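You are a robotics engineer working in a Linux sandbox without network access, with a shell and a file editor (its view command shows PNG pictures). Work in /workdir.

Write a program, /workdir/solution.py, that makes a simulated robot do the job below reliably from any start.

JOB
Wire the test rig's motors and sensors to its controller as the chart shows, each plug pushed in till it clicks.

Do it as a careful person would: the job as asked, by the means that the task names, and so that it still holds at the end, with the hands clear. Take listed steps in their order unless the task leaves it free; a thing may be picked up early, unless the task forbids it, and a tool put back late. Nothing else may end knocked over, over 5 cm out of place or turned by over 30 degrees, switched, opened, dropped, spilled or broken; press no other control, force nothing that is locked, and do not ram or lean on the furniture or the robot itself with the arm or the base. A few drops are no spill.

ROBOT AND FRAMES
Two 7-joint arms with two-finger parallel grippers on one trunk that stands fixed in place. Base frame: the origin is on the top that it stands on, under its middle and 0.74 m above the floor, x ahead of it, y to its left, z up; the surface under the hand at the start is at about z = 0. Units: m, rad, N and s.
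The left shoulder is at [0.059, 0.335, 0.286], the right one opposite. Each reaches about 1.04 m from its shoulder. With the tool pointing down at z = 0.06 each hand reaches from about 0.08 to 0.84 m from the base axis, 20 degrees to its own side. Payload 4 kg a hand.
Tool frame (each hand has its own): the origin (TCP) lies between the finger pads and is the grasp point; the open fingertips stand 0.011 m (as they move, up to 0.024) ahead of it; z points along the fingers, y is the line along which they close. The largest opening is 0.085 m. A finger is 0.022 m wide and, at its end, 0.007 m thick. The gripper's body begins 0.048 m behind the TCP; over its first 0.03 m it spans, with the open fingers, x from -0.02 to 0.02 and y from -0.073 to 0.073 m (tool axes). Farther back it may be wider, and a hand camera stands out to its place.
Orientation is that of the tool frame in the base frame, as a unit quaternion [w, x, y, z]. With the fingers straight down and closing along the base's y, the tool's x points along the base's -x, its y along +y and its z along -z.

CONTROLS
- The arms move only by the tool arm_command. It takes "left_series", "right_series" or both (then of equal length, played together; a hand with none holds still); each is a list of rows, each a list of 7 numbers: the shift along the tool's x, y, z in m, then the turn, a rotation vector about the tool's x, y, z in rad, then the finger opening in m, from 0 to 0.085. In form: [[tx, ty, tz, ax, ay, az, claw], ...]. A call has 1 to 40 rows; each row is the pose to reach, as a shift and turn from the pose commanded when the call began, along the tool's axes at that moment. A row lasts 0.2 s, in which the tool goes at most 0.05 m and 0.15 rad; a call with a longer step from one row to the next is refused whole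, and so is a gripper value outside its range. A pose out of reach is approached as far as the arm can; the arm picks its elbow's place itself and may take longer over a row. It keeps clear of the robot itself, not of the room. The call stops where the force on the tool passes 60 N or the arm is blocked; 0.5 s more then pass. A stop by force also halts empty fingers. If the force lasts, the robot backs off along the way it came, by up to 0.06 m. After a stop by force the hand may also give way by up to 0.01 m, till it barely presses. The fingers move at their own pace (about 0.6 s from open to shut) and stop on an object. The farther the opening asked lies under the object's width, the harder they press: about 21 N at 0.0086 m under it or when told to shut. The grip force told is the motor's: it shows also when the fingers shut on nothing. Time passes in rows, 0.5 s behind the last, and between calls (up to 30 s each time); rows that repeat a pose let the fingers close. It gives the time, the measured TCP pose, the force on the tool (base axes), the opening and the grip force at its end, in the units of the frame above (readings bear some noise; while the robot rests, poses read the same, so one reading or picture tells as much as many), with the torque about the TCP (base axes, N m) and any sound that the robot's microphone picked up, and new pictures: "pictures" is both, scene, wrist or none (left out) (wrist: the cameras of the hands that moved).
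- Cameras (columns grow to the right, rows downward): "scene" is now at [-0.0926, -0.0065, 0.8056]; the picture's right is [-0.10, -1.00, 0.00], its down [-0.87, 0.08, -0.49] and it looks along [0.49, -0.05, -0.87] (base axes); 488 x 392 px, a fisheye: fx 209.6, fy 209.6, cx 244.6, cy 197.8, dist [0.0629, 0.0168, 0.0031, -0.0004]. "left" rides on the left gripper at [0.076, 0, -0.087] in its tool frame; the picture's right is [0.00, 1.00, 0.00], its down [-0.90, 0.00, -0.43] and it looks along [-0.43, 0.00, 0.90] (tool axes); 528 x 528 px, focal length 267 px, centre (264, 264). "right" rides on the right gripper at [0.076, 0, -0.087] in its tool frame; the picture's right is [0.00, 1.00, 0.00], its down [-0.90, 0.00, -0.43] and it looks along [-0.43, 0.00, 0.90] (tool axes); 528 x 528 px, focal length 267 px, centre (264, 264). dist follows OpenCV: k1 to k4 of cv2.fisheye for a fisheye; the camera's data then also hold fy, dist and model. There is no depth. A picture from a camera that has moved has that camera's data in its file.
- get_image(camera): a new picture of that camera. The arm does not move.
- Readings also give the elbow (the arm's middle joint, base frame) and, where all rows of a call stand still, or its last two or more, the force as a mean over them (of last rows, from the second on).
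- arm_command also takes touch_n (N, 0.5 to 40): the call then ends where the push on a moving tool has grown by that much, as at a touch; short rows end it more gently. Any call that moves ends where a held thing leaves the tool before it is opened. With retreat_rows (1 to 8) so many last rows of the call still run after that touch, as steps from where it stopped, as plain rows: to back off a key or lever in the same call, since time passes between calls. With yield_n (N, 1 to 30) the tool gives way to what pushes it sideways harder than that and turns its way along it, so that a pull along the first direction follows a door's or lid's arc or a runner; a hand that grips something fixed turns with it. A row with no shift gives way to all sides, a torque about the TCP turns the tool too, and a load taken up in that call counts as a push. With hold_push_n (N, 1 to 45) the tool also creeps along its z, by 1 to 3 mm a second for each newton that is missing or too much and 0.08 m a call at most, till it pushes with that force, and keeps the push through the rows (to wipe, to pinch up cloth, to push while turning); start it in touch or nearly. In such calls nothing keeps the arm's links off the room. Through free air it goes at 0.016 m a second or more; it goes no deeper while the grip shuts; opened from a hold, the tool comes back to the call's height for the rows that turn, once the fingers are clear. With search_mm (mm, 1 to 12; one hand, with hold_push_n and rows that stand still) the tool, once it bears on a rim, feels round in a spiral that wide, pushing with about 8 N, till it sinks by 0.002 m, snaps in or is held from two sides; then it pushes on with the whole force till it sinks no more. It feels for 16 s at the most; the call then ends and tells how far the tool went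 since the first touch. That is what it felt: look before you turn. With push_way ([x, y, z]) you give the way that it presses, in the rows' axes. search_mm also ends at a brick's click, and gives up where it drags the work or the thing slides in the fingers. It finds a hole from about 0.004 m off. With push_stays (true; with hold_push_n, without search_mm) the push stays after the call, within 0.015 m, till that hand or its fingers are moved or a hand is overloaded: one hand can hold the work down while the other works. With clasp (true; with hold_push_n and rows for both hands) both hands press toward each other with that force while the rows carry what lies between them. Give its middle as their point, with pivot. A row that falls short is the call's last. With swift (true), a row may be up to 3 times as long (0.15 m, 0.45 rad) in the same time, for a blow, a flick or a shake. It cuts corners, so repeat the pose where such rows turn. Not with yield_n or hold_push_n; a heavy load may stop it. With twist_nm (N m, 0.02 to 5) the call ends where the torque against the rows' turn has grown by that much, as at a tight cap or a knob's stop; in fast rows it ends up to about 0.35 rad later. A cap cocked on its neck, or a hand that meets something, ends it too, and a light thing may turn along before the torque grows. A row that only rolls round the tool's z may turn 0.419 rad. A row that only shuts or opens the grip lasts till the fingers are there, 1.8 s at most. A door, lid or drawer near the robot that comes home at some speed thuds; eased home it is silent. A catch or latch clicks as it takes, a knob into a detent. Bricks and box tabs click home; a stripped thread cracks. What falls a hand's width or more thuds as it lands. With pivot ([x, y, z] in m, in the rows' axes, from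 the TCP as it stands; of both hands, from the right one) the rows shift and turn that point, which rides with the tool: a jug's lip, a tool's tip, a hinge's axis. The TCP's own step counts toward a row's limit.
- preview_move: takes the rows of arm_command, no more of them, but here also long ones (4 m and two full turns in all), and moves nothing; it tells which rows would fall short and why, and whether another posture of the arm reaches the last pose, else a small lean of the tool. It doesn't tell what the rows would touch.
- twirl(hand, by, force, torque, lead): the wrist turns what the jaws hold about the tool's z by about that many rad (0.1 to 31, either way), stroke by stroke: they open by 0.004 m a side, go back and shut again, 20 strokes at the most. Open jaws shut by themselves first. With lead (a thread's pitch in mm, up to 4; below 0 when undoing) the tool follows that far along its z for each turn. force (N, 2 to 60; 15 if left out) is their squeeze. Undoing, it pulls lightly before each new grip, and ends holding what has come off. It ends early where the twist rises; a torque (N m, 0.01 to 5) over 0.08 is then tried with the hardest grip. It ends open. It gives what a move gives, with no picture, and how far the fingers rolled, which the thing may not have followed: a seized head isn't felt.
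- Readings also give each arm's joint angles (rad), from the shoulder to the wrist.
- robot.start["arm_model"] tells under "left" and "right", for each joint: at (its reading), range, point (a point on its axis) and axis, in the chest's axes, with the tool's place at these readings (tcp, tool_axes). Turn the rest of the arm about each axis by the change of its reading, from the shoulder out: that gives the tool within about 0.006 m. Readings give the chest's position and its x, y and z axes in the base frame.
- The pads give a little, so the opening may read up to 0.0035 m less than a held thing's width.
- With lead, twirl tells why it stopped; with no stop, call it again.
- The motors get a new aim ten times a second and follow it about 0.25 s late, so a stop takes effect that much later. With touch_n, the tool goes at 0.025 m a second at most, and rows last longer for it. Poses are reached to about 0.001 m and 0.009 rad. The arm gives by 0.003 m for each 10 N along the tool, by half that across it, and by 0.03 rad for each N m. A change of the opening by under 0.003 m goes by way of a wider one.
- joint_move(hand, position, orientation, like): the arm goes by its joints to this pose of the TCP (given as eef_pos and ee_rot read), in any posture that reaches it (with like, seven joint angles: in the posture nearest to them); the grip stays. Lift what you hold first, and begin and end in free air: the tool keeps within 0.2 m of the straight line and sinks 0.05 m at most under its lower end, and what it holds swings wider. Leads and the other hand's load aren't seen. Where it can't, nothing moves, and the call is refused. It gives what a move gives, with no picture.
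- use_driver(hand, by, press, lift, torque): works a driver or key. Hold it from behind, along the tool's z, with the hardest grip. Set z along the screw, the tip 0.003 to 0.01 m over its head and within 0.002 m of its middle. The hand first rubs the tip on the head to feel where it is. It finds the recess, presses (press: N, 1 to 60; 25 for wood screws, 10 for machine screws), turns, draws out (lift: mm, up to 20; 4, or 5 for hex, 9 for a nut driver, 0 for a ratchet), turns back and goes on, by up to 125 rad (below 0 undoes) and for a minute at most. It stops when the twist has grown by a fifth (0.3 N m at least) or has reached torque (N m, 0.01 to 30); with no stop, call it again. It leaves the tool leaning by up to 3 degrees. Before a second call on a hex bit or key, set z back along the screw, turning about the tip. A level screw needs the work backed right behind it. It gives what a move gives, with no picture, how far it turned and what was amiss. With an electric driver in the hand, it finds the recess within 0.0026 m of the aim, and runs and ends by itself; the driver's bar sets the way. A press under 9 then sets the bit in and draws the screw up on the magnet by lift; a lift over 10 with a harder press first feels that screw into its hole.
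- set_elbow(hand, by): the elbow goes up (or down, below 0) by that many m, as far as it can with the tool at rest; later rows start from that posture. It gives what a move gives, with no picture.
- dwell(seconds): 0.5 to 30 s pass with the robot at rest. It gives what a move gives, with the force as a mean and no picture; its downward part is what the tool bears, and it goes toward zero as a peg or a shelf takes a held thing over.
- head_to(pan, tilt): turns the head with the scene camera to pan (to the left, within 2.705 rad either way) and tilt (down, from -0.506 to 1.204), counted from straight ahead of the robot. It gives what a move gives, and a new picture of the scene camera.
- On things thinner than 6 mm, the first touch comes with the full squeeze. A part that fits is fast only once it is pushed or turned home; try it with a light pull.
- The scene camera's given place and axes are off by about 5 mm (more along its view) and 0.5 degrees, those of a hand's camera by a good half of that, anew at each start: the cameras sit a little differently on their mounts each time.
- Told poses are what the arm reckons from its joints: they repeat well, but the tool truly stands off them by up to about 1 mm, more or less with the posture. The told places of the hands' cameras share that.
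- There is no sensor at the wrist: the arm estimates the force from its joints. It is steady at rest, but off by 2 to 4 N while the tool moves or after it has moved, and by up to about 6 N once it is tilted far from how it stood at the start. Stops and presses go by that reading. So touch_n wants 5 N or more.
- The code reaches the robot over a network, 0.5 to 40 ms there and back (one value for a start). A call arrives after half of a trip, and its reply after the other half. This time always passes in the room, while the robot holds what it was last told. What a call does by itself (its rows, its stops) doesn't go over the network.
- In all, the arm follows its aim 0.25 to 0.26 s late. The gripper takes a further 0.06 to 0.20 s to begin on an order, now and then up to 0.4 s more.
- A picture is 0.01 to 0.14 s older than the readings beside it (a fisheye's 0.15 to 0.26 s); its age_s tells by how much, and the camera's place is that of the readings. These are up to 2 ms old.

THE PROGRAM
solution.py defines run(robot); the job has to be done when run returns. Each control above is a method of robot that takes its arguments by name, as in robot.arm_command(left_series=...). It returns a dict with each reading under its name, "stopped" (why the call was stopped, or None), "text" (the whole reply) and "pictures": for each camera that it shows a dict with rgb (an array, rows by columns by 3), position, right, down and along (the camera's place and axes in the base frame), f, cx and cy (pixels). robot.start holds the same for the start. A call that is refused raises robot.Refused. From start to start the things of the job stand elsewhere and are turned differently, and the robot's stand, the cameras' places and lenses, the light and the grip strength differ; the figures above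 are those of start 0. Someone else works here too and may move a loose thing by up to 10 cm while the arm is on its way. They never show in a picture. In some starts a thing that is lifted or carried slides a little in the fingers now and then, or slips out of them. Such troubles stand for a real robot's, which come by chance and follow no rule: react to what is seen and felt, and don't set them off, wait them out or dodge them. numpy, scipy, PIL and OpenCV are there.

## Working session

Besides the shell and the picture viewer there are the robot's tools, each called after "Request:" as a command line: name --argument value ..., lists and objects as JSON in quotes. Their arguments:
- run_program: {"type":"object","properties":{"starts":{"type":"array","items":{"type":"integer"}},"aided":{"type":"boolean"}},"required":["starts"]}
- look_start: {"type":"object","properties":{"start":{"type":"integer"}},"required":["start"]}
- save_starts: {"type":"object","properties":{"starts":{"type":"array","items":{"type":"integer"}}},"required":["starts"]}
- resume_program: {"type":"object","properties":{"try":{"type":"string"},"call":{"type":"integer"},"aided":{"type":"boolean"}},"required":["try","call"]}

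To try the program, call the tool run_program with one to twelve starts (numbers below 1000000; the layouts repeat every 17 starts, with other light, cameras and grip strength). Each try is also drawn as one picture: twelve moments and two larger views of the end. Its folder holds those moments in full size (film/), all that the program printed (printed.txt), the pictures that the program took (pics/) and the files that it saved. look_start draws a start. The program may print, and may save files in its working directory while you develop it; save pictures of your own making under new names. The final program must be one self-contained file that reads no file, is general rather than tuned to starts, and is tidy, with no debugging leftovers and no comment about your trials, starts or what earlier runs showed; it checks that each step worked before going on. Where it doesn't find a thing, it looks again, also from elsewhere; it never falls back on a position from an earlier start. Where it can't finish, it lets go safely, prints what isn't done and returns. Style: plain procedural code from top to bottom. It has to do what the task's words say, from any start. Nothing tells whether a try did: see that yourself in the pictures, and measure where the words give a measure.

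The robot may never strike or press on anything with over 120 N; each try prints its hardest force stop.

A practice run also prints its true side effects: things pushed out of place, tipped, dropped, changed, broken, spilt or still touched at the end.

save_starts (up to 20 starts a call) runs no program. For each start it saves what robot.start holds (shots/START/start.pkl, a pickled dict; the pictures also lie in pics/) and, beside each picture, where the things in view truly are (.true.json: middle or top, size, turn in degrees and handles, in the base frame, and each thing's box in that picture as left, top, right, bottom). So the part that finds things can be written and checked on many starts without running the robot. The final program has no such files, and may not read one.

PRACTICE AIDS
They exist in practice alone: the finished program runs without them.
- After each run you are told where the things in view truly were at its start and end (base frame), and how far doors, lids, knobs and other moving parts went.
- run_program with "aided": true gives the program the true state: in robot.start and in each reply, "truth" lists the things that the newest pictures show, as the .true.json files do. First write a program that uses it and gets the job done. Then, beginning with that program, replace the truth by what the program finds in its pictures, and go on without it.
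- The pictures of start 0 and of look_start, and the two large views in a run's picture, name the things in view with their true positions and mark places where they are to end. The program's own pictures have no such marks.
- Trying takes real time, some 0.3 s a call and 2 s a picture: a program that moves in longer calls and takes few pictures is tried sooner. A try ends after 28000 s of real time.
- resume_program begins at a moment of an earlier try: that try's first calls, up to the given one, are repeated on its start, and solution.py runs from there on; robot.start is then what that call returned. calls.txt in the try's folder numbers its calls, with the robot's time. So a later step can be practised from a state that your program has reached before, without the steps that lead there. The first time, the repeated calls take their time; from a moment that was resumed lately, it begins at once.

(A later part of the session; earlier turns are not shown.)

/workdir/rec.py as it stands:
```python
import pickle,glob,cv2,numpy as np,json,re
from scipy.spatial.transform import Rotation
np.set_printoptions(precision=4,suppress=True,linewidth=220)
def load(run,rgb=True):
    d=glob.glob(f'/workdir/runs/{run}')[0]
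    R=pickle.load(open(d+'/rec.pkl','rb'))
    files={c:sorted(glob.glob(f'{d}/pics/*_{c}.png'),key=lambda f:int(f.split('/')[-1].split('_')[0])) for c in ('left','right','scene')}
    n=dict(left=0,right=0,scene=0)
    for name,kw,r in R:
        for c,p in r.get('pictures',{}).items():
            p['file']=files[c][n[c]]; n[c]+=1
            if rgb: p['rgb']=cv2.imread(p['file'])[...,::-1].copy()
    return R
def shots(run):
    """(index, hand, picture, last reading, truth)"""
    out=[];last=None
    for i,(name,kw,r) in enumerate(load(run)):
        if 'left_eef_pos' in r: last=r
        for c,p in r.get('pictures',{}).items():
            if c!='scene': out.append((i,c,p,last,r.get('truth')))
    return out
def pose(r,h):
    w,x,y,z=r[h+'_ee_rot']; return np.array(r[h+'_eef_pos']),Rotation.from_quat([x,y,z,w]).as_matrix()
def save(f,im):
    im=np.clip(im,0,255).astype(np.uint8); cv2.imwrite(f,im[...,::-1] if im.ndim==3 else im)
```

```bash
cd /workdir && cat src/c_rig.py src/d_leads.py
```

```text
# ---------------------------------------------------------------- the rig and the chart

def rig_point(ahead, left, z):
    """A point given from the middle of the rig's front face."""
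    rig = state["rig"]
    return rig["middle"] + ahead * heading(rig["yaw"]) + left * leftward(rig["yaw"]) + z * UP


def rig_coordinates(points):
    rig = state["rig"]
    offset = np.asarray(points) - rig["middle"]
    return offset @ heading(rig["yaw"]), offset @ leftward(rig["yaw"]), offset[..., 2]


def track_rig(socket, mouth):
    """Correct the rig's place by where one of its sockets was seen."""
    ahead, left, _ = rig_coordinates(mouth)
    lever = socket["left"] / (RIG_LENGTH / 2)
    shift = ahead / (1 + lever ** 2)
    state["rig"] = {"middle": rig_point(shift, left - socket["left"], 0),
                    "yaw": state["rig"]["yaw"] - shift * lever / (RIG_LENGTH / 2)}


def hidden_by_rig(view, points):
    hidden = np.zeros(points.shape[:-1], bool)
    for z in (0.0, 0.03, RIG_HEIGHT):
        ahead, left, _ = rig_coordinates(at_height(view, points, z))
        hidden |= (ahead > -0.003) & (ahead < 0.25) & (abs(left) < RIG_LENGTH / 2)
    return hidden


def find_board(view):
    """Middle and yaw of the front edge of the rig's wooden board, or None."""
    cell = 0.002
    xs, ys = np.arange(0.15, 0.62, cell), np.arange(-0.6, 0.6, cell) + view["position"][1]
    colours, seen = sample(view, grid(0.004 * UP, heading(0), xs, leftward(0), ys))
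    warmth = np.log((colours[..., 0] + 8) / (colours[..., 2] + 8))
    wood = np.clip((warmth - np.median(warmth[seen]) - 0.08) / 0.2, 0, 1) * seen
    wood = cv2.GaussianBlur(wood.astype(np.float32), (0, 0), 0.7)
    columns = np.arange(len(ys))
    best = (0.0, None, None)
    for slope in np.arange(-0.4, 0.4, 0.004):
        rows = np.arange(len(xs))[:, None] + slope * (columns - len(ys) / 2)
        level = cv2.remap(wood, np.tile(columns, (len(xs), 1)).astype(np.float32), rows.astype(np.float32),
                          cv2.INTER_LINEAR)
        totals = level.sum(1)
        rise = totals[5:] - 2 * totals[2:-3] - totals[1:-4] - totals[:-5]
        if rise.max() > best[0]:
            best = (rise.max(), slope, rise.argmax() + 5, level)
    if best[0] * cell < 0.1 * RIG_LENGTH:
        return None
    _, slope, at, level = best
    along = np.flatnonzero(median_filter(level[at - 2:at + 3].max(0), 3) > 0.4)
    along = along[abs(along - np.median(along)) * cell < 0.8 * RIG_LENGTH]
    ends = along[[0, -1]]
    if abs(np.ptp(ends) * cell * np.hypot(1, slope) - RIG_LENGTH) > 0.04:
        return None
    x = xs[0] + cell * (at - 3 + slope * (ends.mean() - len(ys) / 2))
    return {"middle": np.array([x, ys[0] + cell * ends.mean(), 0.0]), "yaw": -np.arctan(slope)}


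def face_patch(view, left, half, low, high, cell=0.0005):
    """The rig's front as seen square on, rows from the top down and columns from the left."""
    heights, lefts = np.arange(high, low, -cell), left + np.arange(half, -half, -cell)
    points = grid(rig_point(0, 0, 0), UP, heights, leftward(state["rig"]["yaw"]), lefts)
    return (*sample(view, points), points)


def box_mean(image, width, height, right=0, down=0):
    return np.roll(cv2.blur(image, (width, height)), (-down, -right), (0, 1))


def socket_response(colours):
    """How much each cell of a face patch looks like the middle of a socket: a dark oblong in an even band."""
    light = np.log(colours.mean(2) + 4)
    inside = box_mean(light, 25, 17)
    quarters = np.max([box_mean(light, 7, 5, dx, dy) for dx in (-6, 0, 6) for dy in (-3, 3)], 0)
    sides = np.array([box_mean(light, 5, 13, -17), box_mean(light, 5, 13, 17),
                      box_mean(light, 21, 5, 0, -13), box_mean(light, 21, 5, 0, 13)])
    return sides.mean(0) - inside, sides.min(0) - quarters - 0.5 * abs(sides[0] - sides[1])


def see_sockets(view):
    """The empty sockets in a picture, each with the colour of its stripe and the label over it."""
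    colours, seen, points = face_patch(view, rig_coordinates(view["position"])[1], 0.17, 0.005, 0.065)
    contrast, solid = socket_response(colours)
    whole = box_mean(seen.astype(np.float32), 61, 41) > 0.99
    peaks = (contrast == maximum_filter(contrast, 31)) & (solid > 0.15) & whole
    found = []
    for point in points[peaks & (abs(points[..., 2] - SOCKET_Z) < 0.013)]:
        found.append({"at": at_height(view, point, SOCKET_Z), "view": view})
    return found


def glyph(ink):
    """The biggest mark in a patch, brought to one size."""
    count, labels, stats, _ = cv2.connectedComponentsWithStats((ink > (ink.max() + np.median(ink)) / 2).astype(np.uint8))
    if count < 2:
        return np.zeros(400)
    mark = 1 + stats[1:, 4].argmax()
    x, y, w, h = stats[mark, :4]
    shape = cv2.resize((labels == mark)[y:y + h, x:x + w].astype(np.float32), (20, 20), interpolation=cv2.INTER_AREA)
    shape = cv2.GaussianBlur(shape, (0, 0), 1.0).ravel()
    shape -= shape.mean()
    return shape / (np.linalg.norm(shape) + 1e-9)


def hue_of(colour, white):
    """A colour's place in the colour circle, its length being the saturation."""
    r, g, b = np.moveaxis(colour / white, -1, 0)
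    return np.stack([r - (g + b) / 2, 0.866 * (g - b)], -1) / (np.maximum(np.maximum(r, g), b)[..., None] + 1e-6)


def read_sockets(views):
    """Set the rig's place from close pictures, and list its sockets from left to right."""
    found = [socket for view in views for socket in see_sockets(view)]
    if len(found) < 4:
        return []
    ahead, left, _ = rig_coordinates(np.array([socket["at"] for socket in found]))
    lines = [np.polyfit(left[[i, j]], ahead[[i, j]], 1) for i in range(len(left)) for j in range(len(left))
             if left[i] - left[j] > 0.1] or [np.array([0.0, np.median(ahead)])]
    in_line = max((abs(np.polyval(line, left) - ahead) < 0.003 for line in lines), key=np.sum)
    slope, shift = np.polyfit(left[in_line], ahead[in_line], 1)
    state["rig"] = {"middle": rig_point(shift, 0, 0), "yaw": state["rig"]["yaw"] - np.arctan(slope)}
    sockets = []
    for socket in sorted((s for s, good in zip(found, in_line) if good),
                         key=lambda s: np.linalg.norm(s["at"] - s["view"]["position"])):
        left = rig_coordinates(socket["at"])[1]
        if any(abs(left - known["left"]) < 0.015 for known in sockets):
            continue
        label = face_patch(socket["view"], left, 0.013, 0.0505, 0.0705)[0]
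        stripe = face_patch(socket["view"], left, 0.013, 0.044, 0.054)[0].mean(1)
        hues = hue_of(stripe, np.percentile(label, 75, (0, 1)))
        sockets.append({"left": left, "hue": hues[np.linalg.norm(hues, axis=1).argmax()],
                        "glyph": glyph(-label.mean(2))})
    return sorted(sockets, key=lambda socket: -socket["left"])


def read_chart(view):
    """The chart's rows from the top down: the port's mark on a dark tile, and the colour it leads to."""
    image = np.ascontiguousarray(view["rgb"][int(view["tip_row"]) + 8::-1, ::-1])
    light = image.mean(2)
    paper = np.median(image[light > np.percentile(light, 70)], 0)
    hues = hue_of(cv2.GaussianBlur(image, (0, 0), 0.8), paper)
    vivid = (np.linalg.norm(hues, axis=2) > 0.4) & (image.max(2) > 0.2 * paper.max())
    inked = ((light < 0.55 * paper.mean()) & ~vivid).astype(np.uint8)
    outlines = cv2.findContours(inked, cv2.RETR_EXTERNAL, cv2.CHAIN_APPROX_SIMPLE)[0]
    blocks = []
    for mask in (vivid.astype(np.uint8), cv2.drawContours(inked, outlines, -1, 1, -1)):
        mask = cv2.morphologyEx(mask, cv2.MORPH_OPEN, np.ones((9, 9), np.uint8))
        _, _, stats, middles = cv2.connectedComponentsWithStats(mask)
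        blocks.append([(m, s[2], s[3]) for s, m in zip(stats[1:], middles[1:]) if s[4] > 0.7 * s[2] * s[3]])
    rows = []
    for (x, y), width, height in blocks[0]:
        tiles = [(abs(m[1] - y), *m, w, h) for m, w, h in blocks[1] if 2 * width < x - m[0] < 7 * width
                 and w > 1.3 * h and 0.7 < h / height < 1.4 and abs(m[1] - y) < 0.6 * height]
        if tiles and 0.6 < width / height < 1.7:
            rows.append({"hue": hues[int(y) - 2:int(y) + 3, int(x) - 2:int(x) + 3].mean((0, 1)), "tile": min(tiles)[1:]})
    columns = [[entry for entry in rows if abs(entry["tile"][0] - x) < w and 0.75 < entry["tile"][2] / w < 1.33]
               for x, _, w, _ in (entry["tile"] for entry in rows)]
    rows = sorted(max(columns, key=len, default=[]), key=lambda entry: entry["tile"][1])
    if len(rows) < 2:
        return []
    lean = np.polyfit([entry["tile"][1] for entry in rows], [entry["tile"][0] for entry in rows], 1)[0]
    for entry in rows:
        x, y, w, h = entry.pop("tile")
        down, right = np.meshgrid(np.linspace(-0.41, 0.41, 48) * h, np.linspace(-0.3, 0.3, 48) * w, indexing="ij")
        entry["glyph"] = glyph(map_coordinates(light, [y + down, x + right + lean * down], order=1))
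    return rows


def pair_up(sockets, chart):
    """The (device, port) sockets that the chart's rows join, or [] if chart and rig don't agree."""
    if not chart or len(sockets) != 2 * len(chart):
        return []
    vivid = np.median([np.linalg.norm(socket["hue"]) for socket in sockets])
    devices = [socket for socket in sockets if np.linalg.norm(socket["hue"]) > vivid]
    ports = [socket for socket in sockets if np.linalg.norm(socket["hue"]) <= vivid]
    apart = np.array([[abs(np.angle(complex(*entry["hue"]) / complex(*device["hue"]))) for device in devices]
                      for entry in chart])
    alike = np.array([[entry["glyph"] @ port["glyph"] for port in ports] for entry in chart])
    rows, by_colour = linear_sum_assignment(apart ** 2)
    _, by_mark = linear_sum_assignment(-alike - 0.1 * np.eye(len(chart)))
    if apart[rows, by_colour].max() > 0.5:
        return []
    return [(devices[d], ports[p]) for d, p in zip(by_colour, by_mark)]


# ---------------------------------------------------------------- plugs and cables

def read_map(patch, layer, points, beyond=0.0):
    """Values of a table map's layer where the camera sees these points."""
    offset = at_height(patch["view"], points, patch["points"][0, 0, 2]) - patch["points"][0, 0]
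    cells = np.stack([offset @ heading(patch["yaw"]), offset @ leftward(patch["yaw"])]) / patch["cell"]
    image = patch[layer] if isinstance(layer, str) else layer
    return map_coordinates(image.astype(np.float32, copy=False), cells, order=1, cval=beyond)


def beside(plug, ahead, left=0.0, z=None):
    """Points given from a plug's middle, along its nose and to its left."""
    points = plug["at"] + np.multiply.outer(ahead, heading(plug["yaw"])) + np.multiply.outer(left, leftward(plug["yaw"]))
    return points if z is None else points * [1, 1, 0] + np.multiply.outer(z, UP)


def paleness(patch):
    """How much each cell looks like a plug's body, which is lighter and bluer than the table."""
    pale = 0.65 * np.clip(patch["blue"] / 0.12, -0.2, 1) + 0.35 * np.clip((patch["light"] - 1) / 0.2, 0, 1)
    return (pale * (1 - patch["dark"])).astype(np.float32)


def fit_plug(patch, pale, plug):
    """Sharpen a plug's place and yaw by its body's outline and its black boot."""
    sight = (plug["at"] - patch["view"]["position"]) / (patch["view"]["position"][2] - plug["at"][2])
    slant = sight @ heading(plug["yaw"])
    boot = min(BOOT_RADIUS * slant, BODY[2] / 2 * slant) - BODY[0] / 2
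    width = BODY[1] / 2 + BODY[2] / 2 * abs(sight @ leftward(plug["yaw"]))
    rim = max(0.001, patch["cell"])
    marks = []
    for side in (-1, 1):
        for along in np.linspace(-0.007, 0.009, 5):
            marks += [(along, side * (width - rim), 1, 0), (along, side * (width + rim), -1, 0)]
        marks += [(boot + rim, side * 0.001, 0, -2), (boot - rim, side * 0.001, 0, 2), (boot + 0.004, side * 0.003, 1, -1)]
        for along in np.linspace(-0.004, -0.014, 5):
            marks += [(boot + along, side * 0.0008, 0, 0.6), (boot + along, side * 0.0045, 0, -0.3)]
    ahead, left, by_pale, by_dark = np.array(marks).T
    best = np.array([*plug["at"][:2], plug["yaw"]])
    for step, turn, n in ((0.0012, 0.06, 5), (0.0003, 0.015, 3)):
        trials = best + (np.indices([2 * n + 1] * 3).reshape(3, -1).T - n) * [step, step, turn]
        cos, sin = np.cos(trials[:, 2:]), np.sin(trials[:, 2:])
        points = np.stack([trials[:, :1] + ahead * cos - left * sin, trials[:, 1:2] + ahead * sin + left * cos,
                           np.full((len(trials), len(marks)), plug["at"][2])], -1)
        best = trials[(read_map(patch, pale, points) @ by_pale + read_map(patch, "dark", points) @ by_dark).argmax()]
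    return dict(plug, at=np.array([best[0], best[1], plug["at"][2]]), yaw=wrap(best[2]))


def find_plugs(patch):
    """The plugs that lie on a patch of the table: middle of the body, yaw of the nose, and how sure each is."""
    pale, cell = paleness(patch), patch["cell"]
    reach = int(0.026 / cell)
    rows, columns = np.mgrid[-reach:reach + 1, -reach:reach + 1] * cell
    turns = np.arange(0, 2 * np.pi, np.pi / 16)
    scores = []
    for turn in turns:
        ahead, left = rows * np.cos(turn) + columns * np.sin(turn), abs(columns * np.cos(turn) - rows * np.sin(turn))
        body = (abs(ahead) < 0.011) & (left < 0.0065)
        round_it = (left > 0.0105) & (left < 0.0155) & (abs(ahead) < 0.012) | (abs(ahead + 0.02) < 0.003) & (left < 0.009)
        boot = (abs(ahead + 0.02) < 0.005) & (left < 0.002)
        bodily = cv2.filter2D(pale, -1, (body / body.sum() - round_it / round_it.sum()).astype(np.float32))
        booted = cv2.filter2D(patch["dark"].astype(np.float32), -1, (boot / boot.sum()).astype(np.float32))
        scores.append(np.clip(bodily, 0, 1) * np.sqrt(np.clip(booted, 0, 1)))
    score, turn = np.max(scores, 0) * patch["open"], turns[np.argmax(scores, 0)]
    plugs = []
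    for i, j in sorted(np.argwhere((score == maximum_filter(score, 5)) & (score > 0.45)), key=lambda c: -score[tuple(c)]):
        plug = {"at": patch["points"][i, j], "yaw": wrap(turn[i, j] + patch["yaw"]), "sure": float(score[i, j])}
        if all(np.linalg.norm(plug["at"] - beside(known, np.array([0.0, 0.012])), axis=1).min() > 0.0135 for known in plugs):
            plugs.append(fit_plug(patch, pale, plug))
    return plugs


def cable_height(start_z, s):
    """Height of a cable s m on from a boot at start_z."""
    droop = 0.04 + 3.0 * max(start_z - BODY[2] / 2, 0.0)
    return 0.0025 + (start_z - 0.0025) * (1 + np.cos(np.pi * min(s / droop, 1.0))) / 2


def cable_layer(patch, plugs):
    """Where a cable may run: dark lines, beneath the plugs and out of sight."""
    dark = patch["dark"].astype(np.float32)
    wide = cv2.morphologyEx(dark, cv2.MORPH_OPEN, np.ones([int(0.016 / patch["cell"])] * 2, np.uint8))
    layer = cv2.GaussianBlur(dark - 0.6 * wide, (0, 0), 0.0009 / patch["cell"])
    crest = patch["open"] & (layer > 0.3) & (layer > 0.85 * maximum_filter(layer, 3))
    layer = np.clip(layer / (np.percentile(layer[crest], 15) if crest.any() else 1), 0, 1)
    layer[patch["unseen"]] = 0.55
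    for plug in plugs:
        offset = patch["points"] - at_height(patch["view"], beside(plug, 0.005), patch["points"][0, 0, 2])
        under = (abs(offset @ heading(plug["yaw"])) < 0.021) & (abs(offset @ leftward(plug["yaw"])) < 0.011)
        layer[under] = np.maximum(layer[under], 0.6)
    return layer


def way_back(history, index):
    """The points of the way that ends at this index of a search's last step."""
    way = []
    for points, parents in history[::-1]:
        way.append(points[index])
        index = parents[index]
    return np.array(way[::-1])


def trace(patch, layer, start, ends):
    """Follow the cable from a plug's boot. Give the cost and way to each of the ends, and the likeliest way of all."""
    step, boot = 0.005, -BODY[0] / 2 - BOOT
    bends = np.array([-0.36, -0.24, -0.14, -0.065, 0, 0.065, 0.14, 0.24, 0.36])
    at, yaw = np.tile(beside(start, boot), (3, 1)), start["yaw"] + np.pi + np.array([-0.15, 0.0, 0.15])
    cost, history = np.zeros(3), []
    best = [(NO_WAY, None)] * len(ends)
    for count in range(1, int((CABLE + 0.05) / step)):
        parents = np.repeat(np.arange(len(at)), len(bends))
        bend = np.tile(bends, len(at))
        z = cable_height(start["at"][2], count * step)
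        yaw = yaw[parents] + bend
        run = np.sqrt(step ** 2 - (z - at[0, 2]) ** 2)
        at = np.stack([at[parents, 0] + run * np.cos(yaw), at[parents, 1] + run * np.sin(yaw), np.full(len(yaw), z)], 1)
        cost = cost[parents] + 1.2 * (1 - read_map(patch, layer, at)) ** 2 + (bend / 0.55) ** 2
        order = np.argsort(cost)
        order = order[cost[order] < cost[order[0]] + 7]
        cells = np.round(at[order, :2] / 0.0015) @ [1e6, 1e3] + np.round(wrap(yaw[order]) / 0.1)
        keep = order[np.sort(np.unique(cells, return_index=True)[1])[:1500]]
        at, yaw, cost = at[keep], yaw[keep], cost[keep]
        history.append((at, parents[keep]))
        if count * step < CABLE - 0.05:
            continue
        for k, end in enumerate(ends):
            miss = at_height(patch["view"], at, end["at"][2]) - beside(end, boot)
            ahead, left = miss @ heading(end["yaw"]), miss @ leftward(end["yaw"])
            spread = 0.009 + 0.2 * (start["at"][2] + end["at"][2] - BODY[2])
            total = (cost + (left / 0.004) ** 2 + (ahead / 0.008) ** 2 + (wrap(yaw - end["yaw"]) / 0.5) ** 2
                     + 0.5 * ((count * step - ahead - CABLE) / spread) ** 2)
            if total.min() < best[k][0]:
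                best[k] = (total.min(), way_back(history, total.argmin()))
    return best, way_back(history[:int(CABLE / step)], 0)


def matchings(indices):
    """All ways to put these in pairs; with an odd count, one stays single."""
    if len(indices) < 2:
        return [[]]
    ways = matchings(indices[1:]) if len(indices) % 2 else []
    for other in indices[1:]:
        rest = [index for index in indices[1:] if index != other]
        ways += [[(indices[0], other)] + more for more in matchings(rest)]
    return ways
```

```bash
cd /workdir && cat src/e_plan.py src/dev.py; cat tmp/lg.py tmp/pics.py tmp/mix.py; ls
```

```text
# ---------------------------------------------------------------- what the hands can do

def seat(socket, short=0.0):
    """A plug's place in a socket, or so many m short of it."""
    return {"at": rig_point(-BODY[0] / 2 - short, socket["left"], SOCKET_Z), "yaw": state["rig"]["yaw"]}


def grip_of(thing):
    """How a thing is taken: a plug by its body, unless it says by its boot, or a spot of cable."""
    return thing.get("by", "body")


def grasp_pose(thing, pitch, roll=0.0):
    """The hand's pose for taking a plug, or a spot of cable, from the table."""
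    axes, grip = tool(thing["yaw"], pitch, roll), GRIPS[grip_of(thing)]
    z = max(grip["z"], 0.0004 + 0.015 * abs(np.sin(roll))) + 0.011 * abs(np.sin(pitch))
    return beside(thing, grip["ahead"], 0.0, z) - TIP * axes[:, 2], axes


def carrying_pose(plug, pitch):
    """The hand's pose when the plug that it took from the table is at this place."""
    position, axes = grasp_pose(plug, pitch)
    return position + (plug["at"][2] - BODY[2] / 2) * UP, axes


def within_reach(hand, position, axes):
    """Whether an arm reaches a pose, with room between the hand and the robot's own mast and arms."""
    wrist = position - WRIST * axes[:, 2]
    yaw = wrap(np.arctan2(axes[1, 1], axes[0, 1]) - np.pi / 2 + SIDE[hand] * 1.3)
    if not 0.252 < np.linalg.norm(wrist - state["shoulder"][hand]) < 0.725 or abs(yaw) > 2.2:
        return False
    points = position + np.vstack([HAND_OUTLINE, WRIST_OUTLINE]) @ axes.T
    posts = [(np.zeros(3), 0.06), (state["shoulder"][hand], 0.065), (state["shoulder"][OTHER[hand]], 0.075)]
    return all(np.linalg.norm((points - post)[:, :2], axis=1).min() > radius for post, radius in posts)


def clear_of_rig(position, axes):
    """Whether the hand has room beside the rig and the plugs in it, and stays over the work area."""
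    points = np.stack(rig_coordinates(position + HAND_OUTLINE @ axes.T), 1)
    boxes = [(0, 0.3, 0.0, RIG_LENGTH / 2, BOARD_HEIGHT)]
    for socket in state["sockets"]:
        boxes += [(0, 0.3, socket["left"], 0.028, RIG_HEIGHT), (0.015, 0.3, socket["left"], 0.028, RIG_HEIGHT + 0.016)]
        if socket["filled"]:
            boxes.append((-0.036, 0, socket["left"], 0.009, SOCKET_Z + 0.008))
    front, back, middle, half, top = np.array(boxes).T[..., None]
    ahead, left, z = points.T
    outside = np.maximum([np.maximum(front - ahead, ahead - back), abs(left - middle) - half, z - top], 0)
    return abs(left).max() < 0.49 and np.linalg.norm(outside, axis=0).min() > 0.004


def can_take(hand, thing, pitch, roll=0.0):
    position, axes = grasp_pose(thing, pitch, roll)
    return (within_reach(hand, position, axes) and within_reach(hand, position + 0.08 * UP, axes)
            and clear_of_rig(position, axes))


def can_insert(hand, socket, pitch):
    return pitch >= 0 and all(within_reach(hand, *carrying_pose(seat(socket, short), pitch))
                              for short in (-0.004, STAND_OFF))


def lean_cost(pitch, roll):
    return 0.6 * abs(pitch - PITCHES[0]) + 0.4 * abs(roll) + 2 * abs(pitch * roll) + 0.3 * (abs(roll) > 0.35)


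def crowding(patch, plugs, thing):
    """What lies in the fingers' way round a plug or a spot of cable: 0 for nothing, 1 or more if it is blocked."""
    by = grip_of(thing)
    middle, inner = GRIPS[by]["ahead"], GRIPS[by]["opening"] / 2
    ahead, left = np.meshgrid(middle + np.linspace(-0.013, 0.013, 14), inner + np.linspace(-0.001, 0.01, 8))
    under_fingers = beside(thing, np.vstack([ahead, ahead]), np.vstack([left, -left]), 0.003)
    cables = (read_map(patch, "dark", under_fingers) * read_map(patch, "open", under_fingers) > 0.6).mean()
    along = np.linspace(-BODY[0] / 2 - BOOT, BODY[0] / 2 + NOSE, 20)
    outline = np.outer([-1, 0, 1], np.where(abs(along) < 0.013, BODY[1] / 2, 0.0045))
    room = 1.0
    for other in plugs:
        if by == "cable" or np.linalg.norm(other["at"] - thing["at"]) > 0.004:
            offset = beside(other, np.tile(along, (3, 1)), outline) - thing["at"]
            room = min(room, np.maximum(abs(offset @ heading(thing["yaw"]) - middle) - 0.011,
                                        abs(offset @ leftward(thing["yaw"])) - inner - 0.007).min())
    blocked = 1.0 if room < 0.0015 else 0.2 * (room < 0.005)
    if by == "cable":
        return blocked + 25 * cables
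    top = beside(thing, *np.meshgrid(np.linspace(-0.009, 0.010, 14), np.linspace(-0.005, 0.005, 8)), BODY[2])
    covered = min(12 * (read_map(patch, "dark", top) > 0.4).mean(), 1.0)
    return blocked + min(2 * cables, 0.4) + covered * (by == "body")


def alongside(patch, way, offset):
    """Where it is dark to the left and to the right of a cable."""
    fine = np.concatenate([np.linspace(a, b, 3, endpoint=False) for a, b in zip(way, way[1:])])
    across = np.cross(np.gradient(fine, axis=0), UP)
    across *= offset / np.linalg.norm(across, axis=1, keepdims=True)
    return 1 * (read_map(patch, "dark", np.array([fine + across, fine - across])) > 0.5)


def crossings(patch, way):
    """How many other strands cross a cable."""
    return np.sum(np.diff(alongside(patch, way, 0.008)) > 0, 1).min()


def free_room(patch, plug, way):
    """For each cell of the table, the distance to the nearest thing other than this lead."""
    taken = ((patch["dark"] > 0.5) | (cv2.blur(paleness(patch), (3, 3)) > 0.45) | ~patch["open"]).astype(np.uint8)
    own = [(beside(plug, ahead), 0.011) for ahead in (-0.02, -0.012, 0.0, 0.012, 0.02)]
    for point, radius in own + [(point, 0.0045) for point in way[:50]]:
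        offset = at_height(patch["view"], point, patch["points"][0, 0, 2]) - patch["points"][0, 0]
        cell = [int(round(offset @ axis / patch["cell"])) for axis in (leftward(patch["yaw"]), heading(patch["yaw"]))]
        cv2.circle(taken, cell, int(round(radius / patch["cell"])), 0, -1)
    return cv2.distanceTransform(1 - taken, cv2.DIST_L2, 5) * patch["cell"]


def moved_along(held, plug, spot):
    """Where the held part of a lead gets to when its plug goes to a spot."""
    behind = np.linalg.norm((held["at"] - plug["at"])[:2])
    return dict(held, at=beside(spot, -behind, 0.0, held["at"][2]), yaw=spot["yaw"])


def likely_spots(scene, plan):
    """Places to which a plug could be shifted: their cost, the place, and the yaw that it will spring back to."""
    patch, plug, held, way = scene["patch"], plan["plug"], plan["held"], plan["way"]
    room, strands = free_room(patch, plug, way), crossings(patch, way)
    behind = np.linalg.norm((held["at"] - plug["at"])[:2])
    pivot = way[min(len(way) - 1, 30 + int(behind / 0.007))]
    root = seat(plan["anchor"], 0.07)["at"] if plan["anchor"] else None
    spots = []
    for offset in (np.indices((25, 25)).reshape(2, -1).T - 12) * 0.015:
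        at = plug["at"] + [*offset, 0.0]
        spot = {"at": at, "yaw": np.arctan2(*(plug["at"] - at if behind > 0.09 else at - pivot)[1::-1])}
        end = moved_along(held, plug, spot)["at"]
        if np.linalg.norm(offset) < 0.035 or abs(wrap(spot["yaw"] - held["yaw"])) > 1.3 or min(at[0], end[0]) < 0.08:
            continue
        if root is not None and np.linalg.norm(end - root) > max(0.29 - behind, np.linalg.norm(held["at"] - root)):
            continue
        free = read_map(patch, room, beside(spot, np.linspace(-0.025, 0.02, 5))).min()
        tail = read_map(patch, room, beside(spot, np.linspace(-0.065, -0.03, 6))).min()
        outward = max(0.0, rig_coordinates(held["at"])[0] - rig_coordinates(end)[0])
        pushed = max(0.0, np.linalg.norm(plug["at"] - pivot) - np.linalg.norm(at - pivot)) * (behind <= 0.09)
        cost = (2 * np.linalg.norm(offset) + 3 * pushed + 40 * max(0, 0.028 - free) + 20 * max(0, 0.012 - tail)
                + 15 * max(0, rig_coordinates(at)[0] + 0.09) + 3 * outward * min(strands, 3))
        for bend in (0.0,) if grip_of(held) == "cable" else (0.0, 0.5, -0.5):
            spots.append((cost + 0.6 * abs(bend), dict(spot, yaw=wrap(spot["yaw"] + bend)), wrap(spot["yaw"] + bend / 2)))
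    return spots


def clear_spot(scene, plan):
    """A free place to lay a plug, from which a hand can take it to its socket, or at least shift it on."""
    inserters = [(hand, pitch) for pitch in PITCHES for hand in HANDS if can_insert(hand, plan["socket"], pitch)]
    spots = likely_spots(scene, plan)
    ranked = [(cost, spot, yaw, inserters) for cost, spot, yaw in spots]
    ranked += [(cost + 2.5 + abs(yaw), spot, yaw, [(hand, PITCHES[0]) for hand in HANDS]) for cost, spot, yaw in spots]
    for cost, spot, yaw, takers in sorted(ranked, key=lambda entry: entry[0]):
        margins = [{"at": spot["at"] + 0.015 * heading(turn), "yaw": yaw} for turn in np.arange(4) * np.pi / 2]
        if (can_take(plan["hand"], moved_along(plan["held"], plan["plug"], spot), plan["pitch"], plan["roll"])
                and all(any(can_take(hand, near, pitch) for hand, pitch in takers) for near in margins)):
            return cost, spot
    return np.inf, None


def options(scene, task):
    """Ways to get on with a task: push its plug in, or first shift it by its body, its boot or its cable."""
    plug, way = task["plug"], task["way"]
    boot, found = dict(plug, by="boot"), []
    leans = sorted(((pitch, roll) for pitch in PITCHES + (-0.15, -0.3) for roll in ROLLS), key=lambda lean: lean_cost(*lean))
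    for hand in HANDS:
        usable = [lean for lean in leans if can_take(hand, plug, *lean)]
        direct = [lean for lean in usable if task["certain"] and can_insert(hand, task["socket"], lean[0])]
        found += [(1.0 * (abs(lean[1]) > 0.3), "insert", plug, hand, *lean) for lean in direct[:3]]
        found += [(0.35, "shift", plug, hand, *lean) for lean in usable[:2]]
        found += [(0.55, "shift", boot, hand, *lean) for lean in leans
                  if abs(lean[0]) < 0.2 and abs(lean[1]) < 0.25 and can_take(hand, boot, *lean)][:2]
        for k in range(3, min(len(way) - 3, 57), 2):
            spot = {"at": way[k] * [1, 1, 0] + 0.002 * UP, "yaw": np.arctan2(*(way[k - 3] - way[k + 3])[1::-1]), "by": "cable"}
            if can_take(hand, spot, 0.0):
                company = alongside(scene["patch"], way[max(k - 7, 2):k + 8], 0.0055).mean()
                found.append((0.8 + 0.012 * k + 5 * company, "shift", spot, hand, 0.0, 0.0))
    plans = []
    for cost, action, held, hand, pitch, roll in found:
        crowded = crowding(scene["patch"], scene["plugs"], held)
        cost += task["cost"] + lean_cost(pitch, roll) + crowded + 1.5 * (crowded >= 1)
        cost += sum(0.8 for at, step in state["failures"]
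                    if step in (action, grip_of(held)) and np.linalg.norm(at - held["at"]) < 0.015)
        plans.append(dict(task, cost=cost, action=action, held=held, hand=hand, pitch=pitch, roll=roll))
    return plans


# ---------------------------------------------------------------- which plug goes where

def best_matching(costs, without=()):
    """The cheapest way to join the plugs in pairs, but for some: its cost and its pairs."""
    indices = [index for index in range(len(costs)) if index not in without]
    return min((sum(costs[pair] for pair in pairs), pairs) for pairs in matchings(indices))


def least_sum(costs):
    return costs[linear_sum_assignment(costs)].sum()


def recall(known, plugs):
    """The odds against each plug being the one sought, from (plug, odds) as they were known before."""
    moves, odds = np.zeros((max(len(known), len(plugs)), len(plugs))), np.zeros(max(len(known), len(plugs)))
    for j, (before, odds[j]) in enumerate(known):
        moves[j] = [2 * np.log1p(np.sum((plug["at"] - before["at"]) ** 2) / 0.01 ** 2) for plug in plugs]
    return np.array([min(odds[j] + moves[j, k] + least_sum(np.delete(np.delete(moves, j, 0), k, 1)) for j in range(len(odds)))
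                     for k in range(len(plugs))]) - least_sum(moves)


def plug_at_end(way):
    """Where an unseen plug should lie, at the start of this way."""
    yaw = np.arctan2(*(way[0] - way[4])[1::-1])
    return {"at": way[0] * [1, 1, 0] + (BODY[0] / 2 + BOOT) * heading(yaw) + BODY[2] / 2 * UP, "yaw": yaw}


def finishing_task(scene, anchor, socket):
    """Find the free end of the lead that sits in one socket of a pair, by its cable and by what has moved."""
    plugs, task = scene["plugs"], {"socket": socket, "anchor": anchor, "known": anchor["known"], "certain": False, "cost": 0.0}
    traced, likeliest = trace(scene["patch"], scene["layer"], seat(anchor), plugs)
    unseen = dict(task, plug=plug_at_end(likeliest[::-1]), way=likeliest[::-1])
    if not plugs:
        return unseen
    recalled = recall(anchor["known"], plugs)
    odds = np.array([traced[k][0] + 0.5 * best_matching(scene["costs"], [k])[0] for k in range(len(plugs))]) + recalled
    k, odds = odds.argmin(), odds - odds.min()
    cost, way = traced[k]
    log("totals", np.sort(odds)[1:3], cost, recalled[k])
    if way is None and scene["missing"] and recalled[k] > 2.5:
        return unseen
    certain = np.sum(odds < 3) == 1 and cost + recalled[k] < NO_WAY + 2.5 and (way is not None or not scene["missing"])
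    if certain or not scene["missing"]:
        task["known"] = list(zip(plugs, np.minimum(odds if certain else recalled - recalled.min(), 12)))
    return dict(task, plug=plugs[k], way=scene["likeliest"][k] if way is None else way[::-1],
                certain=certain or state["doubts"] > 5)


def starting_task(scene, k, pair, side):
    """The first end of a loose lead. The device's end comes first, and so do leads that finished loops would bury."""
    plugs, costs = scene["plugs"], scene["costs"]
    odds = np.array([np.inf if j == k else costs[k, j] + best_matching(costs, [k, j])[0] for j in range(len(plugs))])
    odds -= best_matching(costs)[0]
    way = scene["traced"][k][odds.argmin()][1] if odds.min() < 1 else None
    way = scene["likeliest"][k] if way is None else way
    ahead, left, _ = rig_coordinates(np.array([plugs[k]["at"], *way]))
    socket = pair[0] if side * (left[0] - left[-1]) > 0 else pair[1]
    pushed = max(0.0, 0.31 - np.linalg.norm(way[-1] - seat(socket, 0.05)["at"]))
    cost = (3 * pushed + 20 * np.clip(-ahead.max(), 0.03, 0.08) - 12 * ahead.mean() + 1.5 * (ahead[-1] > -0.015)
            + 2.0 * (socket is pair[1]))
    known = [(plugs[j], min(odds[j], 8.0)) for j in range(len(plugs)) if j != k]
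    return {"plug": plugs[k], "way": way, "socket": socket, "anchor": None, "known": known, "certain": True, "cost": cost}


def list_tasks(scene):
    """What could be done next: the free end of a half-wired lead, else the first end of a loose one."""
    patch, plugs = scene["patch"], scene["plugs"]
    scene["layer"] = cable_layer(patch, plugs)
    traces = [trace(patch, scene["layer"], plug, plugs) for plug in plugs]
    scene["traced"], scene["likeliest"] = [each[0] for each in traces], [each[1] for each in traces]
    costs = np.array([[cost for cost, _ in each] for each in scene["traced"]])
    scene["costs"] = (costs + costs.T) / 2
    begun = [pair if pair[0]["filled"] else pair[::-1] for pair in state["pairs"] if pair[0]["filled"] != pair[1]["filled"]]
    tasks = [finishing_task(scene, *pair) for pair in begun]
    for side in () if begun else (1, -1):
        waiting = [(device, port) for device, port in state["pairs"]
                   if side * (device["left"] - port["left"]) > 0 and not device["filled"]]
        for k in range(len(plugs) if waiting else 0):
            task = starting_task(scene, k, max(waiting, key=lambda pair: side * pair[1]["left"]), side)
            tasks.append(dict(task, cost=task["cost"] - 0.6 * len(waiting)))
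    return tasks

# ======================= development harness (not part of the final program)
import pickle as _pk, time as _tm, traceback as _tb, sys as _sys
_REC = []
_LOG = []
def _strip(r):
    o = {k: v for k, v in r.items() if k != 'pictures'}
    o['pictures'] = {c: {k: v for k, v in p.items() if k != 'rgb'} for c, p in (r.get('pictures') or {}).items()}
    return o
class _Proxy:
    def __init__(s, robot):
        s._r = robot; s.start = robot.start; s.Refused = robot.Refused
        _REC.append(('start', {}, _strip(robot.start)))
    def __getattr__(s, name):
        f = getattr(s._r, name)
        def call(**kw):
            try: r = f(**kw)
            except s._r.Refused as e:
                _REC.append((name, kw, {'refused': str(e)})); _LOG.append('#%d REFUSED %s %s' % (len(_REC) - 1, name, e)); raise
            _REC.append((name, kw, _strip(r))); s.last_text = r['text'][-250:].replace('\n', ' ')
            std = ('stops so far', 'clock', 'left_', 'right_', 'chest', 'head pan', 'left joints allow', 'right joints allow', 'picture', 'truth')
            ex = [l for l in r['text'].split('\n') if l and not l.startswith(std)]
            if name not in ('get_image', 'preview_move') and (ex or r.get('stopped')): _LOG.append('#%d %s stopped=%s | %s' % (len(_REC) - 1, name, r.get('stopped'), ' | '.join(ex)[:300]))
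            return r
        return call
def _fmt(v):
    if isinstance(v, np.ndarray): return np.array2string(v, precision=4, suppress_small=True, max_line_width=400).replace('\n', '') if v.size < 10 else 'arr%s' % (v.shape,)
    if isinstance(v, (float, np.floating)): return '%.4f' % v
    if isinstance(v, dict): return 'pic' if 'rgb' in v else '{' + ' '.join('%s:%s' % (k, _fmt(x)) for k, x in v.items()) + '}'
    if isinstance(v, (list, tuple)): return '[' + ', '.join(_fmt(x) for x in v[:12]) + ']'
    return str(v)
def log(*a):
    _LOG.append('#%d t%.0f ' % (len(_REC) - 1, state.get('last', {}).get('clock', 0)) + ' '.join(_fmt(x) for x in a))
def _watch(name):
    f = globals()[name]
    def g(*a, **k):
        r = f(*a, **k); log(name, _fmt(list(a))[:160], '->', _fmt(r)[:700]); return r
    globals()[name] = g
for _n in globals().get('_WATCH', ()):
    if _n in globals(): _watch(_n)
_run = run
def run(robot):
    t0 = _tm.time()
    try:
        _p = _Proxy(robot); _run(_p)
        if state['pairs']: view_from(rig_point(-0.13, 0, 0.35), tool()); clear_hands()
    except Exception:
        _LOG.append(_tb.format_exc()); print(_tb.format_exc()[-600:])
    log('real time', _tm.time() - t0, 'cpu', _tm.process_time())
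    _pk.dump(_REC, open('rec.pkl', 'wb')); open('log.txt', 'w').write('\n'.join(_LOG) + '\n')
# compact log: lg.py RUN [from to]; plain successes are shortened
import sys,re
run=sys.argv[1]; a=int(sys.argv[2]) if len(sys.argv)>2 else 0; b=int(sys.argv[3]) if len(sys.argv)>3 else 9999
def num(m):
    v=float(m.group(0)); return ('%.3f'%v if abs(v)<0.5 else '%.2f'%v if abs(v)<3 else '%.1f'%v).rstrip('0').replace('0.','.',1) if abs(v)<1 else ('%.2f'%v if abs(v)<3 else '%.1f'%v)
def short(s):
    s=re.sub(r'-?\d+\.\d+',num,s); s=re.sub(r'\s+',' ',s)
    return s.replace('[ ','[').replace(' ]',']').replace('True','T').replace('False','F').replace(' None','').replace('{at:','').replace(' .006]',']').replace(' .007]',']')
out=[]; cur=[]; pend=[]
for l in open(f'/workdir/runs/{run}/log.txt'):
    m=re.match(r'#(\d+) (t\d+ )?(.*)',l)
    if not m: out.append(l.rstrip()); continue
    i=int(m.group(1)); t=m.group(3)
    if not a<=i<=b or t.startswith(('find_mount','real time')): continue
    if t.startswith('PLAN'):
        out.append(' | '.join(cur)); t=re.sub(r' sure:[\d.]+','',t[5:]).replace('socket','s').replace('cost','c').replace('yaw:','')
        cur=['#%d '%i+short(t).replace('}','')]+pend; pend=[]
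    elif t.startswith('totals'): pend.append(short(t).replace('totals','tot'))
    elif t.startswith('survey'):
        n=re.findall(r'\d+',t)
        if n[0]!=n[1]: pend.append('%s/%s'%tuple(n))
    elif t.startswith('board'):
        v=[abs(float(x)) for x in re.findall(r'-?\d+\.\d*',t)]
        if max(v)>8: pend.append(short(t))
    elif t.startswith('close look'):
        c=t.split()[-1]
        if c=='None' or float(c)>0.15: cur.append('cl '+short(c if c!='None' else 'none'))
    elif t.startswith('gap'):
        v=[float(x) for x in re.findall(r'-?\d+\.\d+',t)]
        if not 0.0145<v[0]<0.0154: cur.append('gap %.4f'%v[0]+(' tips %.4f'%v[1] if len(v)>1 else ''))
    elif t.startswith('hold fit'):
        v=[float(x) for x in t.split()[2:]]
        if abs(v[0])>2 or abs(v[1])>0.07: cur.append(short(t[5:]))
    elif t.startswith('mouth'):
        v=[abs(float(x)) for x in re.findall(r'-?\d+\.\d*',t)]
        if not v or max(v)>3.5: cur.append(short(t) if v else 'no mouth')
    elif t.startswith('entry'):
        if 'False' in t: cur.append('rim '+short(t.split()[2]))
    elif t.startswith('press'): cur.append('p'+short(t.split()[3])+t.split()[4][0])
    elif t.startswith('search'): cur.append('s'+short(t.split()[1]))
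    elif t.startswith('arm_command'):
        x=[w for w in ('left the tool','pop','thud','out of reach','blocked','passes','drags','slides') if w in t]
        if x: cur.append('*'+','.join(x)+'*'+(t[t.index('(row'):][:70] if '(row' in t and 'out of reach' in t else ''))
    elif t.startswith('empty'):
        if 'True' in t: cur.append(short(t))
    elif t.startswith('no reach'): pend.append(short(t)[:70]+'..'+short(t[t.index('(row'):])[:50] if '(row' in t else short(t)[:70])
    elif t.startswith('END'): cur.append('ok' if 'True' in t else 'FAIL')
    else: cur.append(short(t)[:110])
out.append(' | '.join(cur+pend))
print('\n'.join(o[:420] for o in out if o))
# pics.py RUN scale cols i[:x0,y0,x1,y1] ... : pictures by record index (upright)
import sys; sys.path.insert(0,'/workdir')
from rec import *
run=sys.argv[1]; sc=float(sys.argv[2]); cols=int(sys.argv[3]); R=load(run,False); ims=[]
have=[i for i,(n,kw,r) in enumerate(R) if any(c!='scene' for c in r.get('pictures',{}))]
for a in sys.argv[4:]:
    i,*box=a.split(':'); i=min(have,key=lambda j:abs(j-int(i)))
    p=[p for c,p in R[i][2]['pictures'].items() if c!='scene'][0]
    im=cv2.imread(p['file'])[::-1,::-1]
    if box: x0,y0,x1,y1=map(int,box[0].split(',')); im=im[y0:y1,x0:x1]
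    im=cv2.resize(np.ascontiguousarray(im),None,fx=sc,fy=sc,interpolation=cv2.INTER_CUBIC)
    im=(255*(im/255.)**0.8).astype(np.uint8)
    cv2.putText(im,'#%d'%i,(3,14),0,0.5,(0,0,255),1); ims.append(im)
H=max(i.shape[0] for i in ims); W=max(i.shape[1] for i in ims)
ims=[cv2.copyMakeBorder(i,0,H-i.shape[0],0,W-i.shape[1],0) for i in ims]
while len(ims)%cols: ims.append(ims[0]*0)
cv2.imwrite('/workdir/tmp/g.png',np.vstack([np.hstack(ims[i:i+cols]) for i in range(0,len(ims),cols)]))

# mix.py RUN:i RUN:i ... overview pictures nearest before record i
import sys; sys.path.insert(0,'/workdir')
from rec import *
ims=[]; cols=3
for a in sys.argv[1:]:
    run,idx=a.split(':'); pre,s=run.split('_'); R=load(f'{pre}_start{s}',False); have=[]; last=None
    for i,(n,kw,r) in enumerate(R):
        if 'left_eef_pos' in r: last=r
        for c,p in r.get('pictures',{}).items():
            if c!='scene' and i>20 and pose(last,c)[0][2]>0.3 and pose(last,c)[0][0]<0.33: have.append((i,p['file']))
    for k in idx.split(','):
        i,f=[h for h in have if h[0]<=int(k)][-1]
        im=np.ascontiguousarray(cv2.imread(f)[::-1,::-1][195:450,30:498]); cv2.putText(im,'s%s #%d'%(s,i),(3,14),0,0.5,(0,0,255),1); ims.append(im)
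while len(ims)%cols: ims.append(ims[0]*0)
cv2.imwrite('/workdir/tmp/g.png',np.vstack([np.hstack(ims[i:i+cols]) for i in range(0,len(ims),cols)]))
build.sh
kin.py
lib0.py
main.py
pics
rec.py
runs
shots
solution.py
src
start0
tmp
vt.py
```

```bash
cd /workdir && python tmp/lg.py 016_start18 140 260; grep -n '^#17[3-9]\|^#18[0-9]\|^#19[0-9]' runs/016_start18/log.txt | cut -c1-330; python tmp/pics.py 016_start18 0.8 3 172 177 186 191 200 205
```

```text
p-.328T | ok
#150 insert left [.273 -.239] -1.57 p .08 r . s -.135 c 1.89 T | p.406T | ok
#173 insert right [.273 .208] 1.45 p .08 r . s -.033 c .25 T | tot [21.6 22.4] 1.16 . | cl .161 | *left the tool* | gap 0.0009 tips 0.0147
#185 insert right [.242 .22] 1.30 p .08 r . s -.033 c .205 T | tot [21.2 25.8] .57 . | cl .232 | gap 0.0072 tips 0.0046
#197 insert right [.242 .22] 1.28 p .08 r . s -.033 c 1.01 T | tot [23.5 27.3] .56 . | cl .241 | gap 0.0072 tips 0.0046
#209 shift right [.242 .22] 1.30 by:boot p .08 r . s -.033 c 1.09 T [.287 .16] .95 | tot [23.3 27.5] .58 . | cl .6 | gap 0.0072 tips 0.0042
#223 shift right [.241 .219] 1.28 by:boot p .08 r . s -.033 c 1.13 T [.286 .159] .95 | tot [18.6 24.6] .7 . | cl .6 | gap 0.0072 tips 0.0047
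#240 shift right [.243 .219] 1.28 by:boot p .08 r . s -.033 c 1.12 T [.288 .159] .94 | tot [18.6 24.9] .59 . | cl .6 | gap 0.0072 tips 0.0047
#255 shift right [.241 .22] 1.28 by:boot p .08 r . s -.033 c 1.13 T [.286 .16] .94 | tot [18.3 25.1] .66 . | cl .6 | gap 0.0072 tips 0.0045
87:#173 t314 PLAN insert right {at:[0.273  0.2084 0.0065] yaw:1.4481 sure:0.7900} p 0.0800 r 0.0000 socket -0.0330 cost 0.2500 True None
88:#175 t318 close look {at:[0.2731 0.2131 0.0065] yaw:1.4767 sure:0.7414} 0.1607
89:#178 arm_command stopped=stopped in row 1 (right hand): the held thing left the tool; the commanded pose is now the measured one | stopped in row 1 (right hand): the held thing left the tool; the commanded pose is now the measured one
90:#178 t323 gap 0.0009 tips 0.0147
91:#184 t334 board [1.7558 3.1863] -0.6725
92:#184 t334 survey 5 of 5
93:#184 t334 totals [21.1509 25.843 ] 0.5695 0.0000
94:#185 t334 PLAN insert right {at:[0.2421 0.2201 0.0065] yaw:1.2994 sure:0.9373} p 0.0800 r 0.0000 socket -0.0330 cost 0.2054 True None
95:#187 t342 close look {at:[0.2405 0.221  0.0065] yaw:1.2994 sure:1.0000} 0.2321
96:#190 t346 gap 0.0072 tips 0.0046
97:#196 t357 board [1.6998 3.1303] -0.6732
98:#196 t357 survey 5 of 5
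99:#196 t357 totals [23.4775 27.3087] 0.5601 0.0000
100:#197 t357 PLAN insert right {at:[0.2421 0.2195 0.0065] yaw:1.2844 sure:0.9409} p 0.0800 r 0.0000 socket -0.0330 cost 1.0143 True None
101:#199 t364 close look {at:[0.2407 0.2211 0.0065] yaw:1.2994 sure:1.0000} 0.2411
```

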